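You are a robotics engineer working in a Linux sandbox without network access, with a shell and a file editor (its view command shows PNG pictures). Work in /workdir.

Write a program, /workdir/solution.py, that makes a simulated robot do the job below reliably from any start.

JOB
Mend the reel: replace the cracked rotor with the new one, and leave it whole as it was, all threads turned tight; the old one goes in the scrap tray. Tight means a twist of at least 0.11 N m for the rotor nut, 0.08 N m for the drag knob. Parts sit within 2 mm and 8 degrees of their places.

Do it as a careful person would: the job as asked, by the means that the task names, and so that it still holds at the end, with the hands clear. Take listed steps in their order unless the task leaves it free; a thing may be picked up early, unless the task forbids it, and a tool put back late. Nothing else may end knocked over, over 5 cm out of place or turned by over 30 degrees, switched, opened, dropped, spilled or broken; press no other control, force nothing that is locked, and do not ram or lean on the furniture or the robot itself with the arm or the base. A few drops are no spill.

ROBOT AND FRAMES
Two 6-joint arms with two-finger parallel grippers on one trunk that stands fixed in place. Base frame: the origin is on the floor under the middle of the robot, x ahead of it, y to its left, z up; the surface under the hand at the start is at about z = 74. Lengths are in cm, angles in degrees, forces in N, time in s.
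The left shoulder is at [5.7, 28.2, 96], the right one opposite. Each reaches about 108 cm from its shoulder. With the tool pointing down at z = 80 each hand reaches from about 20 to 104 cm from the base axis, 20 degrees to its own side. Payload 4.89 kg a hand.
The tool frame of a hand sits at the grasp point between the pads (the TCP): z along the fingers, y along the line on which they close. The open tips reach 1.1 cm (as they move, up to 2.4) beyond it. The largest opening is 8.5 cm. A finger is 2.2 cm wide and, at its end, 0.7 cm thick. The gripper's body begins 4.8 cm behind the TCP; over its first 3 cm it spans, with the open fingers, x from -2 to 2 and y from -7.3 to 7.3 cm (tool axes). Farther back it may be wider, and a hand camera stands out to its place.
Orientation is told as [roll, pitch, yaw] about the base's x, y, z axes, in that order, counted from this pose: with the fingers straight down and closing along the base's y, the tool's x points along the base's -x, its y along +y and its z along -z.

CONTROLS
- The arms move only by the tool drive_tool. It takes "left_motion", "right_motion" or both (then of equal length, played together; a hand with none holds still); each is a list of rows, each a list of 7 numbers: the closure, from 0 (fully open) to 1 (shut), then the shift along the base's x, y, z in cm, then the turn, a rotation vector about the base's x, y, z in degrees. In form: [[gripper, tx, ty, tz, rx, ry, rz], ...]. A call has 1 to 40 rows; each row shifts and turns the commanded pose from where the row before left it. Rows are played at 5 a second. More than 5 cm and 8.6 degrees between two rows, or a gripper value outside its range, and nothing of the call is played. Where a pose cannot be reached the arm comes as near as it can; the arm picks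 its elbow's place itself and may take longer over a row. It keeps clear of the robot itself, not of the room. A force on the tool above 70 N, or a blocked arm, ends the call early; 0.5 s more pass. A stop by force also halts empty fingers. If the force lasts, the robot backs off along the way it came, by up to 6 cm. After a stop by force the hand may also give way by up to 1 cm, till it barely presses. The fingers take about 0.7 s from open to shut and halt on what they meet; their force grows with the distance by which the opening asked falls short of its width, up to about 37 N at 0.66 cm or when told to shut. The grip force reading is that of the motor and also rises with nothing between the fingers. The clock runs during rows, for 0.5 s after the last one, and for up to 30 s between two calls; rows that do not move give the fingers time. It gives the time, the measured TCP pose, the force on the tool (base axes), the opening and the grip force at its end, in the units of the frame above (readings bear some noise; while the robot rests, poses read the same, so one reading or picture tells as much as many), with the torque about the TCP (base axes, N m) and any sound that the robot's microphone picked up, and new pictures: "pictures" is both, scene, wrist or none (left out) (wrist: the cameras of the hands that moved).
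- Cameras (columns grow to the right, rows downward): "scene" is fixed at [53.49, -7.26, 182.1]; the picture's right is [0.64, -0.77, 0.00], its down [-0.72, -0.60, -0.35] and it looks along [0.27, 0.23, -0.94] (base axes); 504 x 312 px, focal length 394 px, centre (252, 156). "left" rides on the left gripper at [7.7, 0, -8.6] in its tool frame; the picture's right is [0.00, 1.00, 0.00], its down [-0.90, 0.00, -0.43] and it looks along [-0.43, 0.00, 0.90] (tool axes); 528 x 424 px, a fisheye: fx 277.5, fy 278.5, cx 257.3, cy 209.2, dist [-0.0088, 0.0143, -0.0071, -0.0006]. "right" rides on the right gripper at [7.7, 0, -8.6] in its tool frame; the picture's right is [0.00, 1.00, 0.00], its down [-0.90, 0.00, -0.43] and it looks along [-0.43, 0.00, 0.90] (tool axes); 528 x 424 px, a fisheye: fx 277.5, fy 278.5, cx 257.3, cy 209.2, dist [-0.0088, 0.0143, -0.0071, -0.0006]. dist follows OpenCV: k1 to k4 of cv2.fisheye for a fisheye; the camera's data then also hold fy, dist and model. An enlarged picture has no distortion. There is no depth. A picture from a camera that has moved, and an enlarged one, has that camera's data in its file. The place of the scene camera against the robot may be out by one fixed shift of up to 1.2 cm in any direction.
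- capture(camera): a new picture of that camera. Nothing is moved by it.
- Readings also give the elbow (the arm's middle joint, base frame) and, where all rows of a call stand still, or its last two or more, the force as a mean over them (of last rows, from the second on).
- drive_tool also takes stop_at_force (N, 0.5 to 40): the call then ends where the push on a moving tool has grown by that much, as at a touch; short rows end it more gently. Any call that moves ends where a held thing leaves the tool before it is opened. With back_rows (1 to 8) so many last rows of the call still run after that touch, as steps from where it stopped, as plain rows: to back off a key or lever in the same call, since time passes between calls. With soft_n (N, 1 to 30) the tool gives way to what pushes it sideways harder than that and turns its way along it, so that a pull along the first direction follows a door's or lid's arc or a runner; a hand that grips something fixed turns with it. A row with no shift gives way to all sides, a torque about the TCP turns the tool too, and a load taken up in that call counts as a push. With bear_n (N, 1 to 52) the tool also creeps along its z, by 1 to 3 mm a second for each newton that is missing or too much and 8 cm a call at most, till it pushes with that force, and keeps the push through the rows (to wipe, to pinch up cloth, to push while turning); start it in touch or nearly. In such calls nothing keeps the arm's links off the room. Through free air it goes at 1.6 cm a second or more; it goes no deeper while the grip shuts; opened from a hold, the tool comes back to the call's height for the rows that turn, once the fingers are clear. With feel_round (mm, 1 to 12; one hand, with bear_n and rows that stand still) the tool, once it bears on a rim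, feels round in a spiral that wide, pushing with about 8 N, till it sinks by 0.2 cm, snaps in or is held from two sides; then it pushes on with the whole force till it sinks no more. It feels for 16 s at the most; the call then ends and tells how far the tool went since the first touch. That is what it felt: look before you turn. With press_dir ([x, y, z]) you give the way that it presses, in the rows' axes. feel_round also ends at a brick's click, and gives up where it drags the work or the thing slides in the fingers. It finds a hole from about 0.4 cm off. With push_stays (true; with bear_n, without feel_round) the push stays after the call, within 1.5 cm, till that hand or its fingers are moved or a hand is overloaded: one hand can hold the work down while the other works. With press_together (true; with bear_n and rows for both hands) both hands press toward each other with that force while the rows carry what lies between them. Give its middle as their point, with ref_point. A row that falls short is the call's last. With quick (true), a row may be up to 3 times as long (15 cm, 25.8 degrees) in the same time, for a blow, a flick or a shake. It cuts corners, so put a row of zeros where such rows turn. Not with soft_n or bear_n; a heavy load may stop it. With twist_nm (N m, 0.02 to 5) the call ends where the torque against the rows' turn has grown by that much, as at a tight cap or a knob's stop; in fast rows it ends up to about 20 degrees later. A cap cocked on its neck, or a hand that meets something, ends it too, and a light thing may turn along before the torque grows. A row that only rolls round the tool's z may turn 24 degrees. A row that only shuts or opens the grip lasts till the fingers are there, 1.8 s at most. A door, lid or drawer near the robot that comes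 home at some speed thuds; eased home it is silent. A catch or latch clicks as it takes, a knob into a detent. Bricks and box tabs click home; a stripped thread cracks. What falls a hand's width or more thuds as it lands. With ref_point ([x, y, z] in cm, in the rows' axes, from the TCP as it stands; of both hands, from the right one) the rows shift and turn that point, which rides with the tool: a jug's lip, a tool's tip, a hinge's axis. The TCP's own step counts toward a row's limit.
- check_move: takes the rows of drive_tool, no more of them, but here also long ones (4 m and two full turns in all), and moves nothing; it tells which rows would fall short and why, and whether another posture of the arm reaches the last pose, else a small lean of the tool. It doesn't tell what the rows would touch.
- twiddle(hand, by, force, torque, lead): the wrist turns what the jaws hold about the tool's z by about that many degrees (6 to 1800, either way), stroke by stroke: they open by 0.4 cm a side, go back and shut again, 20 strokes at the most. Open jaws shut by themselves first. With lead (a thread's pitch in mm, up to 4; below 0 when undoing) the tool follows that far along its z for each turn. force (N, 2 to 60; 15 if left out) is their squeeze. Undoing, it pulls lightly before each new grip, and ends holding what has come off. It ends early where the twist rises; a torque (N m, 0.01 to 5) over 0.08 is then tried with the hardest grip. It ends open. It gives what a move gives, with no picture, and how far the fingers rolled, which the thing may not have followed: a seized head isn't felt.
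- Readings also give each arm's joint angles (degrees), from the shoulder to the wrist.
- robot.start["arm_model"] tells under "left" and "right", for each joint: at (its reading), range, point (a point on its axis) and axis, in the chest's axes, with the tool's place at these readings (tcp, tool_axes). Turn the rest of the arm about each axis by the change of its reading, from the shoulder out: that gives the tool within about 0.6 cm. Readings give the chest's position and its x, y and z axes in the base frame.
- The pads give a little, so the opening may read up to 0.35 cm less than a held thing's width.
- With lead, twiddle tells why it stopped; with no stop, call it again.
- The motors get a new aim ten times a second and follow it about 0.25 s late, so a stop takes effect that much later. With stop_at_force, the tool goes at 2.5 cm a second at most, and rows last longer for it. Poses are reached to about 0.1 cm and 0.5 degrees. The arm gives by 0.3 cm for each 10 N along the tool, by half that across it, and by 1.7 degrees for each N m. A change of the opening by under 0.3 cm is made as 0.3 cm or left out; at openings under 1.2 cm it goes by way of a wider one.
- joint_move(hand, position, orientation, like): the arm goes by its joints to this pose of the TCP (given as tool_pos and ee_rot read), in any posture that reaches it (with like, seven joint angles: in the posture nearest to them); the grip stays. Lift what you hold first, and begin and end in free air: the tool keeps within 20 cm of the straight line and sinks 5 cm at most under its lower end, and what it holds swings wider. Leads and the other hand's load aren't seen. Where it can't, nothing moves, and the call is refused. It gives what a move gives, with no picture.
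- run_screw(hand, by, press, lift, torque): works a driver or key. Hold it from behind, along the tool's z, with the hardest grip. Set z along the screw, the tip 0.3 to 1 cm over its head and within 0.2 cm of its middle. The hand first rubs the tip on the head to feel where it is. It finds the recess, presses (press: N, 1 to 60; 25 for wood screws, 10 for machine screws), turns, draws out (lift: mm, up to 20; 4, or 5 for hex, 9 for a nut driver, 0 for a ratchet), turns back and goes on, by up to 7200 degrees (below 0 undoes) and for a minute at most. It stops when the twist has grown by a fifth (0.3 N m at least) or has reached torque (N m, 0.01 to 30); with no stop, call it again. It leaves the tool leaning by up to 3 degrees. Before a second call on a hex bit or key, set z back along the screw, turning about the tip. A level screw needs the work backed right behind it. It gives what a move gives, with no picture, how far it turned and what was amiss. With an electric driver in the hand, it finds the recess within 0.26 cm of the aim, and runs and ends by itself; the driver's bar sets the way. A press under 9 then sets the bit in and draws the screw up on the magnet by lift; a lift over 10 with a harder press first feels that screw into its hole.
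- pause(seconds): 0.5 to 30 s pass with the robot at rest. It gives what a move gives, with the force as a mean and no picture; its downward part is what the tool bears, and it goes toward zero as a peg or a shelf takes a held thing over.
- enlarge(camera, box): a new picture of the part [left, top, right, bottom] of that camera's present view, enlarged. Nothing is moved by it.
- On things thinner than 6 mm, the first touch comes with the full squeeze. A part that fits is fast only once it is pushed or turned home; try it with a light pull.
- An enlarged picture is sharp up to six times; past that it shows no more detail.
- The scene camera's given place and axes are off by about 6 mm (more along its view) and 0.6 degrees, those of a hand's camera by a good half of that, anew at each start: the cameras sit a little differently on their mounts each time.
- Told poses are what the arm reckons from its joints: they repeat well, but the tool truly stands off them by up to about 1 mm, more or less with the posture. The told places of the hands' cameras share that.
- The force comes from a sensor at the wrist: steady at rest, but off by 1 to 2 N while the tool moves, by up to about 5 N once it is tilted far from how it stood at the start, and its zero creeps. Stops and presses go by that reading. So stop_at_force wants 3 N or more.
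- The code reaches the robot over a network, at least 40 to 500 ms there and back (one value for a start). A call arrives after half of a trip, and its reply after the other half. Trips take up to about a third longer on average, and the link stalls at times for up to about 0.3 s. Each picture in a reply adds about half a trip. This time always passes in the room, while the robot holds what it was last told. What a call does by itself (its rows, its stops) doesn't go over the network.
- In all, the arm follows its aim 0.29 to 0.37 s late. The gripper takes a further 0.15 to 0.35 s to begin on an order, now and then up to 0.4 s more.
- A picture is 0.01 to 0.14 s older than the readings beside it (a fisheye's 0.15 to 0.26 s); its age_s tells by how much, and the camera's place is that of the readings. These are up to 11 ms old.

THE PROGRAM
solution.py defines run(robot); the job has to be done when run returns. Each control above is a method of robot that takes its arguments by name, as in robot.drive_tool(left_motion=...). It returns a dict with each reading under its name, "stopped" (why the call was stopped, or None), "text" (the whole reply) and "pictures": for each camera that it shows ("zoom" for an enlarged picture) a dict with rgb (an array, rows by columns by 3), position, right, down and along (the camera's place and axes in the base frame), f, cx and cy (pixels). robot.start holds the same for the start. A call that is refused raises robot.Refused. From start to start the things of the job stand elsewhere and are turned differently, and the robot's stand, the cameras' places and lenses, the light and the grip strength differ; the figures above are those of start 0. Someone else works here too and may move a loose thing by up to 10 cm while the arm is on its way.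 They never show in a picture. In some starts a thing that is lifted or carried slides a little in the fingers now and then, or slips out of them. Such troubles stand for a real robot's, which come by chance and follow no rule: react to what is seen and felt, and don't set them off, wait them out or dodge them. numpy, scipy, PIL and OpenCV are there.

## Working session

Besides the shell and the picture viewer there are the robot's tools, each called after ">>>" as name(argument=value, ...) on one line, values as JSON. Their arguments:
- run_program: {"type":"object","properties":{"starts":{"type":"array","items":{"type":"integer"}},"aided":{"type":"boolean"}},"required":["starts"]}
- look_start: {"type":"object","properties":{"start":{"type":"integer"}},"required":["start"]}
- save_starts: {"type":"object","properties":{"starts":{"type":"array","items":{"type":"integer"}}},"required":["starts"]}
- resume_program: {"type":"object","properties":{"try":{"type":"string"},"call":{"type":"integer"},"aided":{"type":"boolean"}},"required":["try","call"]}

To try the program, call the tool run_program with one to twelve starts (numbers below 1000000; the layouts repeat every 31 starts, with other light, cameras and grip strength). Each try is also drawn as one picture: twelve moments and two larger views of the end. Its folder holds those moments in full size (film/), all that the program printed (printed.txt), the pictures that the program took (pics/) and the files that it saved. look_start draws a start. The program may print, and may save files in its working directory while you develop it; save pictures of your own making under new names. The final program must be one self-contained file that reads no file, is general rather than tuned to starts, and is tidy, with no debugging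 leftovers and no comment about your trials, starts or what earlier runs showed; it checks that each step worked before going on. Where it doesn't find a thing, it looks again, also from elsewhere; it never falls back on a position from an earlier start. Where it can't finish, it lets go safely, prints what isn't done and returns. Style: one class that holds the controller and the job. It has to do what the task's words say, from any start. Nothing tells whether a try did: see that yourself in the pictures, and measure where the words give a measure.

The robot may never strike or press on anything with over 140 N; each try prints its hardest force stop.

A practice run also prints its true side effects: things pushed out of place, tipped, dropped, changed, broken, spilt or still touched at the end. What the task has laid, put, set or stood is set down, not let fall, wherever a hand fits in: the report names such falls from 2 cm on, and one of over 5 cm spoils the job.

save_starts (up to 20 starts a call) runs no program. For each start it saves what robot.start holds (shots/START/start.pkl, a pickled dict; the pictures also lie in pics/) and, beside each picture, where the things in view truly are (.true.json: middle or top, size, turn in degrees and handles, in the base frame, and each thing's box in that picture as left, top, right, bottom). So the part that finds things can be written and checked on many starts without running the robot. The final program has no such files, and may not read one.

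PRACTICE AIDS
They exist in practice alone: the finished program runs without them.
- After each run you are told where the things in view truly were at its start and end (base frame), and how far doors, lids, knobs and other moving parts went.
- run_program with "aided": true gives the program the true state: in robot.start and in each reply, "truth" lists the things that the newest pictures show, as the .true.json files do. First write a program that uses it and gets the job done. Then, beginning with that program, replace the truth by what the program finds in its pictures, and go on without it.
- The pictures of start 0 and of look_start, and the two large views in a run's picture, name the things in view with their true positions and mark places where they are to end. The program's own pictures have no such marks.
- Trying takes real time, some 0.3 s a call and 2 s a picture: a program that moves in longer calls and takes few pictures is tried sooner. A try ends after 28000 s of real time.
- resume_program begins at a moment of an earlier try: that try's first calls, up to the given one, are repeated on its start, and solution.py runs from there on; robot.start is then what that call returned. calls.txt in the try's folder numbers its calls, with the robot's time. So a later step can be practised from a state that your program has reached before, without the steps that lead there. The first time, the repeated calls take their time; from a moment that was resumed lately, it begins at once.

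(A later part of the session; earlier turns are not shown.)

```bash
cd /workdir; cut -c1-230 runs/011_start3/log.txt | head -200
```

```text
   0.0 > survey () 
   2.8  #1 r n10  p[47.96, -46.0, 110.03] e[-0.04, 0.0, 0.03] r[0.1, -0.1, 0.0] F[-0.2, 0.6, 0.4] Mz0.01 w8.53 g0.0 
   2.8  > search (reel,<lambda>) 
   4.6   #2 l n5  p[67.98, 24.98, 109.97] e[-0.02, -0.02, -0.03] r[0.2, -14.7, -0.1] F[-0.7, 0.0, -0.6] Mz0.01 w8.53 g0.2 
   4.6   #3 capture  pic1
   4.6   > spot (pic,reel,86.10) 
   4.6    #4 enlarge [10, 182, 98, 270] pic2
   4.6    < fit (pic,reel,[82.0, -5.25, 86.1],0.60)  -> ([81.96, -5.08, 86.1],0.50)   TRUE spool [82.0, -5.0] z86.1 hd180.0 tilt0 cpu0.1
   4.6   < spot   -> [81.96, -5.08, 86.1] 
   4.6  < search   -> [81.96, -5.08, 86.1] 
   4.6  > search (new rotor,<lambda>) 
   6.7   #5 l n2  p[67.97, 24.97, 109.97] e[-0.03, -0.03, -0.03] r[0.2, -14.8, -0.1] F[-0.3, -0.2, -1.1] Mz0.02 w8.53 g0.1 
   6.7   #6 capture  pic3
   6.7   > spot (pic,new rotor,74.00) 
   6.7    #7 enlarge [223, 131, 311, 219] pic4
   6.7    < fit (pic,new rotor,[83.75, 26.75, 74.0],0.60)  -> ([83.96, 26.86, 74.0],0.66)   TRUE rotor [83.81, 26.58] z74.0 hd352.0 tilt0 cpu0.1
   6.7   < spot   -> [83.96, 26.86, 74.0] 
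   6.7  < search   -> [83.96, 26.86, 74.0] 
   6.7  > search (scrap tray,g) 
   8.7   #8 l n2  p[67.97, 24.97, 109.97] e[-0.03, -0.03, -0.03] r[0.2, -14.8, -0.1] F[-0.7, -0.2, -1.1] Mz0.02 w8.53 g0.1 
   8.7   #9 capture  pic5
   8.7   < spot_tray (pic)  -> [83.75, -26.25]  cpu0.2
   8.7  < search   -> [83.75, -26.25] 
  12.1  #10 l n10  p[48.0, 45.89, 110.0] e[0.0, -0.11, 0.0] r[0.0, -0.1, -0.1] F[0.1, -0.2, -0.6] Mz-0.01 w8.53 g0.0 
  16.3  #11 r n17  p[81.86, -5.08, 100.08] e[-0.1, 0.0, 0.08] r[0.0, -0.1, 0.0] F[-0.2, -0.3, -0.1] Mz0.01 w8.53 g0.1 
  16.3  #12 enlarge [164, 115, 349, 301] pic6
  16.3  < fit (pic,reel,[81.96, -5.08, 86.1],2.50)  -> ([81.93, -5.04, 86.1],0.45)   TRUE spool [82.0, -5.0] z86.1 hd180.0 tilt0 cpu0.2
  16.3  > calibrate (reel,[81.93, -5.04, 86.1]) 
  18.7   #13 r n5  p[77.83, -9.02, 104.09] e[-0.1, 0.02, 0.09] r[0.0, -0.1, 0.0] F[-0.2, 0.4, -0.2] Mz-0.01 w8.53 g0.0 
  18.7   #14 enlarge [241, 168, 366, 293] pic7
  18.7   < fit (pic,reel,[81.93, -5.04, 86.1],1.50) {depth=0.80} -> ([82.34, -5.05, 85.42],0.57)   TRUE spool [82.0, -5.0] z86.1 hd180.0 tilt0 cpu0.2
  21.1   #15 r n5  p[77.83, -1.0, 100.1] e[-0.1, 0.04, 0.1] r[0.0, -0.1, 0.0] F[-0.4, -0.3, 0.2] Mz0.01 w8.53 g0.1 
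  21.1   #16 enlarge [129, 185, 274, 330] pic8
  21.1   < fit (pic,reel,[81.93, -5.04, 86.1],1.50) {depth=0.80} -> ([82.31, -5.1, 85.58],0.55)   TRUE spool [82.0, -5.0] z86.1 hd180.0 tilt0 cpu0.3
  23.6   #17 r n5  p[81.84, -5.07, 98.06] e[-0.09, -0.03, 0.06] r[0.0, -0.1, 0.0] F[-0.3, 0.1, -0.3] Mz-0.01 w8.53 g0.0 
  23.6   #18 enlarge [166, 131, 349, 314] pic9
  23.6   < fit (pic,reel,[81.93, -5.04, 86.1],1.50) {depth=0.80} -> ([82.27, -5.05, 85.54],0.53)   TRUE spool [82.0, -5.0] z86.1 hd180.0 tilt0 cpu0.2
  26.8   #19 r n9  p[81.83, -5.06, 98.05] e[-0.1, -0.02, 0.05] r[0.2, -0.2, 120.2] F[-0.1, -0.2, 0.1] Mz0.0 w8.53 g0.0 
  26.8   #20 enlarge [163, 129, 346, 312] pic10
  26.8   < fit (pic,reel,[81.93, -5.04, 86.1],1.50) {depth=0.80} -> ([81.9, -4.71, 85.62],0.51)   TRUE spool [82.0, -5.0] z86.1 hd180.0 tilt0 cpu0.2
  31.1   #21 r n14  p[81.83, -5.05, 98.11] e[-0.1, -0.01, 0.11] r[0.0, -0.1, -120.0] F[-0.2, -0.1, -0.3] Mz0.02 w8.53 g0.0 
  31.1   #22 enlarge [167, 129, 350, 311] pic11
  31.1   < fit (pic,reel,[81.93, -5.04, 86.1],1.50) {depth=0.80} -> ([81.77, -5.18, 85.58],0.57)   TRUE spool [82.0, -5.0] z86.1 hd180.0 tilt0 cpu0.2
  31.1  < calibrate   -> [81.97, -4.98, 86.1] [0.23, -0.01, -0.48, -0.36, 0.1, 0.08]
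  36.3  #23 r n11  p[81.88, -4.95, 98.82] e[-0.09, 0.03, 0.07] r[0.2, 0.0, 0.0] F[-0.2, 0.2, -0.1] Mz0.0 w0.0 g35.4 
  38.2  #24 r n7 {'stop_at_force': 4.0} p[81.88, -4.93, 97.26] e[-0.09, 0.05, 1.51] r[0.2, 0.0, 0.0] F[-1.0, -0.8, 0.9] Mz0.0 w0.0 g35.4 stopped in row 6 (right hand): the force on the tool changed by as much as was asked; the com
  39.2  #25 r n1  p[81.84, -4.95, 98.18] e[-0.04, -0.02, -0.08] r[0.2, 0.0, 0.0] F[-0.5, -0.8, -0.7] Mz0.0 w0.0 g35.3 
  41.2  #26 r n2  p[81.98, -5.05, 97.97] e[0.01, -0.07, -0.04] r[-0.3, 0.0, 0.0] F[0.0, 0.1, 0.3] Mz0.0 w8.53 g0.0 
  41.2  #27 enlarge [177, 114, 336, 273] pic12
  41.2  < bail_heading ([81.97, -4.98, 83.21])  -> 179.00   TRUE rotor [83.81, 26.58] z74.0 hd352.0 tilt0  TRUE cracked rotor [82.0, -5.0] z83.2 hd180.0 tilt0 cpu0.1
  41.2 < survey   -> None table 74.01 axis [81.97, -4.98] tray [83.75, -26.25] worker right
  41.2 > transfer (drag knob,g) 
  41.2  > take (drag knob) 
  42.9   #28 r n2  p[81.98, -5.05, 97.97] e[0.01, -0.07, -0.04] r[-0.3, 0.0, 0.0] F[-0.1, 0.3, 0.0] Mz0.0 w8.53 g0.0 
  42.9   #29 capture  pic13
  42.9   < grasp_yaw (drag knob)  -> 0.00  cpu0.0
  45.3   #30 r n3  p[81.99, -5.05, 98.32] e[0.02, -0.07, -0.04] r[-0.3, 0.0, 0.0] F[0.3, 0.1, -0.5] Mz-0.02 w5.03 g0.0 
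  46.6   #31 r n2  p[81.95, -4.94, 98.07] e[-0.01, -0.04, 0.01] r[-0.3, 0.0, 0.0] F[-0.1, -0.6, 0.0] Mz0.0 w5.03 g0.0 
  48.8   #32 r n7 {'stop_at_force': 4.0} p[82.0, -4.94, 94.86] e[0.04, -0.04, -0.05] r[-0.3, 0.0, 0.0] F[-0.3, 0.2, 0.2] Mz0.01 w5.03 g0.1 
  50.7   #33 r n2  p[82.0, -4.98, 94.89] e[0.04, -0.08, -0.02] r[-0.5, 0.0, 0.0] F[-0.3, -2.5, 0.2] Mz0.01 w3.81 g43.7 
  50.7   #34 enlarge [193, 207, 319, 333] pic14
  50.7   < fit (pic,drag knob,[81.97, -4.98, 92.51],0.60)  -> ([81.99, -4.95, 92.51],0.42)   TRUE drag knob [82.0, -5.0] z92.5 hd180.0 tilt0 cpu0.1
  50.7   #35 enlarge [183, 197, 330, 344] pic15
  50.7   < fit (pic,drag knob,[81.99, -4.95, 92.51],0.60) {depth=1.20} -> ([82.15, -4.97, 92.23],0.57)   TRUE drag knob [82.0, -5.0] z92.5 hd180.0 tilt0 cpu0.1
  50.7   < sight_held (drag knob,[0.01, 0.05, 2.38])  -> [-0.15, 0.03, 2.66]  cpu0.1
  50.7   > unscrew (drag knob) 
  55.5    #36 r n10  p[81.97, -5.01, 94.87] e[-0.0, -0.03, -0.04] r[-0.1, 0.0, -148.2] F[-0.3, 0.2, 0.2] Mz0.01 w3.81 g43.7 
  60.0    #37 r n18  p[81.95, -5.01, 94.96] e[-0.02, -0.03, -0.29] r[-0.1, -0.1, -178.0] F[-1.4, -0.8, -8.8] Mz0.0 w3.81 g43.6 
  66.5    #38 r n18  p[82.0, -5.0, 95.08] e[0.03, -0.02, 0.08] r[-0.1, 0.1, -148.3] F[0.5, 0.4, -0.7] Mz-0.01 w3.81 g43.6 
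  71.0    #39 r n18  p[81.99, -4.99, 95.15] e[0.02, -0.01, -0.19] r[0.0, -0.1, -178.2] F[-0.5, 0.1, -5.7] Mz-0.01 w3.81 g44.1 
  77.3    #40 r n18  p[81.95, -5.02, 95.16] e[-0.02, -0.04, 0.07] r[-0.3, -0.2, -148.5] F[-0.1, -0.4, -0.6] Mz-0.01 w3.81 g43.4 
  81.7    #41 r n18  p[81.96, -5.02, 95.24] e[-0.01, -0.04, -0.2] r[-0.4, -0.2, -178.2] F[-0.8, -0.1, -9.4] Mz0.0 w3.81 g43.2 
  88.2    #42 r n18  p[82.01, -5.0, 95.34] e[0.04, -0.02, 0.15] r[-0.2, -0.1, -148.4] F[0.3, -0.2, -0.3] Mz0.03 w3.81 g42.9 
  92.7    #43 r n18  p[82.0, -5.02, 95.42] e[0.03, -0.04, -0.11] r[-0.2, -0.1, -178.4] F[-0.1, -0.4, -9.1] Mz-0.01 w3.81 g42.8 
  98.5    #44 r n18  p[81.95, -5.04, 95.44] e[-0.02, -0.06, 0.16] r[-0.2, -0.1, -148.4] F[0.7, -1.0, -0.2] Mz-0.02 w3.81 g43.7 
 103.0    #45 r n18  p[81.96, -5.01, 95.55] e[-0.01, -0.03, -0.07] r[-0.2, -0.2, -178.5] F[-1.0, -1.2, -9.2] Mz0.01 w3.81 g44.1 
 108.9    #46 r n18  p[82.0, -5.0, 95.6] e[0.03, -0.02, 0.23] r[-0.1, -0.1, -148.1] F[0.4, -0.4, -0.6] Mz-0.01 w3.81 g44.3 
 113.4    #47 r n18  p[82.01, -5.01, 95.69] e[0.04, -0.03, -0.02] r[-0.1, -0.2, -178.1] F[-0.8, 0.0, -9.3] Mz-0.01 w3.81 g43.5 
 119.9    #48 r n18  p[81.99, -5.03, 95.78] e[0.02, -0.05, 0.32] r[-0.2, -0.1, -148.3] F[0.1, -0.2, -0.4] Mz0.0 w3.81 g43.2 
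 124.3    #49 r n18  p[82.01, -4.99, 96.11] e[0.04, -0.01, 0.31] r[-0.1, -0.2, -178.3] F[-0.3, 0.1, -1.4] Mz0.0 w3.81 g43.4 
 125.6    #50 r n2 {'stop_at_force': 8} p[81.98, -4.99, 97.04] e[0.01, -0.01, 0.29] r[-0.1, -0.2, -178.3] F[-0.1, 0.3, -0.8] Mz-0.01 w3.81 g43.3 
 125.6   < unscrew   -> True 
 127.1   #51 r n3 {'stop_at_force': 10} p[81.98, -4.99, 98.33] e[0.01, -0.01, 0.32] r[-0.1, -0.2, -178.3] F[0.6, 0.1, -1.1] Mz0.0 w3.81 g43.0 
 127.1  < take   -> True {offset=[0.01, 0.05, 2.38],sight=[-0.15, 0.03, 2.66],turn=0.00}
 127.1  > lay_aside (drag knob) 
 127.1   < free_spot (drag knob,{'right'})  -> [58.75, -5.75]  cpu0.0
 130.8   #52 r n26  p[68.68, -5.43, 98.33] e[9.93, 0.32, 12.88] r[-0.4, -0.1, 77.8] F[0.7, 0.5, -0.9] Mz0.0 w1.5 g2.0 heard: thud | stopped in row 15 (right hand): the held thing left the tool; the commanded pose is now the measur
 130.8  < lay_aside   -> False 
 130.8  > recover (drag knob) 
 132.5   #53 r n1  p[68.68, -5.44, 98.34] e[0.0, -0.01, 0.01] r[-0.3, -0.1, 77.8] F[0.5, 0.6, -0.8] Mz-0.01 w5.0 g0.1 
 133.5   #54 r n1  p[68.68, -5.43, 98.34] e[0.0, 0.0, 0.01] r[-0.3, -0.1, 77.8] F[0.7, 0.4, -0.6] Mz0.0 w5.0 g0.0 
 133.5   > find (drag knob) 
 135.6    #55 r n3  p[68.68, -5.43, 98.34] e[0.0, 0.0, 0.01] r[-0.3, -0.1, 77.8] F[0.6, 0.6, -0.5] Mz-0.01 w8.53 g0.0 
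 135.6    #56 capture  pic16
 135.6    > spot (pic,drag knob,74.01) 
 135.6     #57 enlarge [241, 81, 329, 169] pic17
 135.6     < fit (pic,drag knob,[64.75, -8.0, 74.01],0.60)  -> ([64.44, -7.88, 74.01],0.28)   TRUE drag knob [64.5, -8.3] z73.1 hd235.0 tilt143 cpu0.1
 135.6     #58 enlarge [72, 156, 160, 244] pic18
 135.6     < fit (pic,drag knob,[88.75, -3.75, 74.01],0.60)  -> ([88.65, -3.57, 74.01],0.14)   TRUE drag knob [64.5, -8.3] z73.1 hd235.0 tilt143 cpu0.1
 135.6     #59 enlarge [243, 93, 331, 181] pic19
 135.6     < fit (pic,drag knob,[64.75, -6.5, 74.01],0.60)  -> ([64.74, -7.26, 74.01],0.12)   TRUE drag knob [64.5, -8.3] z73.1 hd235.0 tilt143 cpu0.1
 135.6    < spot   -> None 
 135.6    > search (drag knob,<lambda>) 
 140.6     #60 r n12  p[67.98, -24.99, 109.96] e[-0.02, 0.01, -0.05] r[0.3, -14.9, 0.1] F[0.1, 0.5, -1.6] Mz-0.05 w8.53 g0.0 
 140.6     #61 capture  pic20
 140.6     > spot (pic,drag knob,74.01) 
 140.6      #62 enlarge [320, 22, 408, 110] pic21
 140.6      < fit (pic,drag knob,[64.75, -8.25, 74.01],0.60)  -> ([64.73, -7.87, 74.01],0.24)   TRUE drag knob [64.5, -8.3] z73.1 hd235.0 tilt143 cpu0.1
 140.6      #63 enlarge [440, 140, 528, 228] pic22
 140.6      < fit (pic,drag knob,[85.75, 30.0, 74.01],0.60)  -> ([85.96, 30.11, 74.01],0.24)   TRUE drag knob [64.5, -8.3] z73.1 hd235.0 tilt143 cpu0.1
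 140.6      #64 enlarge [435, 125, 523, 213] pic23
 140.6      < fit (pic,drag knob,[81.75, 25.0, 74.01],0.60)  -> ([82.35, 24.99, 74.01],0.20)   TRUE drag knob [64.5, -8.3] z73.1 hd235.0 tilt143 cpu0.1
 140.6     < spot   -> None 
 144.5     #65 r n8  p[64.0, -1.92, 107.92] e[0.0, 0.08, -0.09] r[0.0, -14.9, 0.1] F[0.5, -0.5, -1.7] Mz0.0 w8.53 g0.0 
 144.5     #66 capture  pic24
 144.5     > spot (pic,drag knob,74.01) 
 144.5      #67 enlarge [168, 43, 256, 131] pic25
 144.5      < fit (pic,drag knob,[64.5, -8.0, 74.01],0.60)  -> ([64.87, -8.23, 74.01],0.24)   TRUE drag knob [64.5, -8.3] z73.1 hd235.0 tilt143 cpu0.1
 144.5      #68 enlarge [361, 160, 449, 248] pic26
 144.5      < fit (pic,drag knob,[86.0, 28.5, 74.01],0.60)  -> ([85.6, 28.61, 74.01],0.24)   TRUE drag knob [64.5, -8.3] z73.1 hd235.0 tilt143 cpu0.1
 144.5      #69 enlarge [191, 150, 279, 238] pic27
 144.5      < fit (pic,drag knob,[83.75, -5.5, 74.01],0.60)  -> ([83.9, -5.45, 74.01],0.21)   TRUE drag knob [64.5, -8.3] z73.1 hd235.0 tilt143 cpu0.1
 144.5     < spot   -> None 
 149.3     #70 r n12  p[57.94, -37.97, 103.97] e[-0.06, 0.03, -0.04] r[0.3, -9.8, 0.1] F[0.0, 0.3, -1.3] Mz-0.03 w8.53 g0.0 
 149.3     #71 capture  pic28
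 149.3     > spot (pic,drag knob,74.01) 
 149.3      #72 enlarge [389, 117, 477, 205] pic29
 149.3      < fit (pic,drag knob,[64.5, -8.25, 74.01],0.60)  -> ([64.86, -8.54, 74.01],0.24)   TRUE drag knob [64.5, -8.3] z73.1 hd235.0 tilt143 cpu0.1
 149.3      #73 enlarge [440, 187, 528, 275] pic30
 149.3      < fit (pic,drag knob,[81.25, 24.0, 74.01],0.60)  -> ([81.76, 24.38, 74.01],0.19)   TRUE drag knob [64.5, -8.3] z73.1 hd235.0 tilt143 cpu0.1
 149.3      #74 enlarge [440, 192, 528, 280] pic31
 149.3      < fit (pic,drag knob,[82.75, 23.25, 74.01],0.60)  -> ([82.67, 22.91, 74.01],0.24)   TRUE drag knob [64.5, -8.3] z73.1 hd235.0 tilt143 cpu0.1
 149.3     < spot   -> None 
 153.6     #75 r n10  p[51.91, -9.94, 104.01] e[-0.09, 0.06, 0.0] r[-0.2, -0.1, -0.1] F[0.3, -0.8, -0.5] Mz0.01 w8.53 g0.0 
 153.6     #76 capture  pic32
 153.6     > spot (pic,drag knob,74.01) 
 153.6      #77 enlarge [223, 181, 311, 269] pic33
 153.6      < fit (pic,drag knob,[64.75, -8.25, 74.01],0.60)  -> ([64.74, -7.85, 74.01],0.24)   TRUE drag knob [64.5, -8.3] z73.1 hd235.0 tilt143 cpu0.1
 153.6      #78 enlarge [231, 171, 319, 259] pic34
 153.6      < fit (pic,drag knob,[63.0, -7.0, 74.01],0.60)  -> ([63.76, -7.17, 74.01],0.09)   TRUE drag knob [64.5, -8.3] z73.1 hd235.0 tilt143 cpu0.1
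 153.6      #79 enlarge [226, 189, 314, 277] pic35
 153.6      < fit (pic,drag knob,[66.25, -7.75, 74.01],0.60)  -> ([65.53, -7.8, 74.01],0.12)   TRUE drag knob [64.5, -8.3] z73.1 hd235.0 tilt143 cpu0.1
 153.6     < spot   -> None 
 158.6     #80 r n12  p[48.01, -45.92, 110.08] e[0.01, 0.08, 0.07] r[-0.1, -0.1, -0.1] F[0.5, 0.7, -0.7] Mz0.01 w8.53 g0.0 
 161.4     #81 l n10  p[67.99, 24.94, 110.01] e[-0.01, -0.06, 0.0] r[0.1, -15.0, 0.1] F[0.2, 0.2, -1.1] Mz-0.02 w8.53 g0.1 
 161.4     #82 capture  pic36
 161.4     > spot (pic,drag knob,74.01) 
 161.4      #83 enlarge [15, 35, 103, 123] pic37
 161.4      < fit (pic,drag knob,[64.5, -8.5, 74.01],0.60)  -> ([64.63, -8.76, 74.01],0.26)   TRUE drag knob [64.5, -8.3] z73.1 hd235.0 tilt143 cpu0.1
 161.4      #84 enlarge [35, 145, 123, 233] pic38
 161.4      < fit (pic,drag knob,[88.0, -12.5, 74.01],0.60)  -> ([88.07, -12.58, 74.01],0.20)   TRUE drag knob [64.5, -8.3] z73.1 hd235.0 tilt143 cpu0.1
 161.4      #85 enlarge [222, 132, 310, 220] pic39
 161.4      < fit (pic,drag knob,[85.75, 26.75, 74.01],0.60)  -> ([86.06, 26.89, 74.01],0.22)   TRUE drag knob [64.5, -8.3] z73.1 hd235.0 tilt143 cpu0.1
 161.4     < spot   -> None 
 165.5     #86 l n8  p[63.99, 1.98, 107.96] e[-0.01, -0.02, -0.05] r[0.2, -15.1, 0.1] F[0.5, 0.4, -0.7] Mz-0.01 w8.53 g0.1 
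 165.5     #87 capture  pic40
 165.5     > spot (pic,drag knob,74.01) 
 165.5      #88 enlarge [142, 42, 230, 130] pic41
 165.5      < fit (pic,drag knob,[64.5, -8.0, 74.01],0.60)  -> ([64.82, -8.1, 74.01],0.27)   TRUE drag knob [64.5, -8.3] z73.1 hd235.0 tilt143 cpu0.1
 165.5      #89 enlarge [167, 148, 255, 236] pic42
 165.5      < fit (pic,drag knob,[83.75, -6.0, 74.01],0.60)  -> ([83.96, -5.84, 74.01],0.20)   TRUE drag knob [64.5, -8.3] z73.1 hd235.0 tilt143 cpu0.1
 165.5      #90 enlarge [347, 159, 435, 247] pic43
 165.5      < fit (pic,drag knob,[86.25, 28.75, 74.01],0.60)  -> ([85.93, 28.91, 74.01],0.21)   TRUE drag knob [64.5, -8.3] z73.1 hd235.0 tilt143 cpu0.1
 165.5     < spot   -> None 
 170.3     #91 l n12  p[57.93, 37.91, 104.01] e[-0.07, -0.09, 0.0] r[0.1, -10.1, -0.1] F[0.4, -0.1, -0.5] Mz0.02 w8.53 g0.1 
 170.3     #92 capture  pic44
 170.3     > spot (pic,drag knob,74.01) 
 170.3      #93 enlarge [0, 123, 88, 211] pic45
 170.3      < fit (pic,drag knob,[64.5, -9.0, 74.01],0.60)  -> ([64.45, -8.33, 74.01],0.19)   TRUE drag knob [64.5, -8.3] z73.1 hd235.0 tilt143 cpu0.1
 170.3      #94 enlarge [0, 118, 88, 206] pic46
 170.3      < fit (pic,drag knob,[63.75, -6.0, 74.01],0.60)  -> ([63.95, -6.18, 74.01],0.21)   TRUE drag knob [64.5, -8.3] z73.1 hd235.0 tilt143 cpu0.1
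 170.3      #95 enlarge [161, 204, 249, 292] pic47
 170.3      < fit (pic,drag knob,[83.0, 28.75, 74.01],0.60)  -> ([83.37, 28.25, 74.01],0.14)   TRUE drag knob [64.5, -8.3] z73.1 hd235.0 tilt143 cpu0.1
 170.3     < spot   -> None 
 174.7     #96 l n10  p[51.91, 9.91, 104.06] e[-0.09, -0.09, 0.05] r[-0.1, -0.2, -0.1] F[0.1, 1.0, -0.7] Mz0.0 w8.53 g0.0 
 174.7     #97 capture  pic48
 174.7     > spot (pic,drag knob,74.01) 
 174.7      #98 enlarge [100, 181, 188, 269] pic49
 174.7      < fit (pic,drag knob,[65.0, -8.5, 74.01],0.60)  -> ([64.78, -8.06, 74.01],0.22)   TRUE drag knob [64.5, -8.3] z73.1 hd235.0 tilt143 cpu0.1
 174.7      #99 enlarge [106, 175, 194, 263] pic50
 174.7      < fit (pic,drag knob,[64.0, -7.25, 74.01],0.60)  -> ([64.66, -7.06, 74.01],0.21)   TRUE drag knob [64.5, -8.3] z73.1 hd235.0 tilt143 cpu0.1
 174.7      #100 enlarge [109, 184, 197, 272] pic51
 174.7      < fit (pic,drag knob,[65.5, -7.0, 74.01],0.60)  -> ([65.31, -7.64, 74.01],0.15)   TRUE drag knob [64.5, -8.3] z73.1 hd235.0 tilt143 cpu0.1
 174.7     < spot   -> None 
 174.7 > withdraw () 
 177.5  #101 l n1  p[51.91, 9.9, 104.07] e[0.0, -0.01, 0.01] r[0.0, -0.2, -0.1] F[0.1, 0.8, -1.0] Mz-0.01 w8.53 g0.0 
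 180.8  #102 l n12  p[47.87, 46.04, 109.95] e[-0.13, 0.04, -0.06] r[-0.1, -0.2, -0.1] F[0.8, -0.2, -0.3] Mz0.01 w8.53 g0.1 
 180.8 < withdraw   -> None 
```

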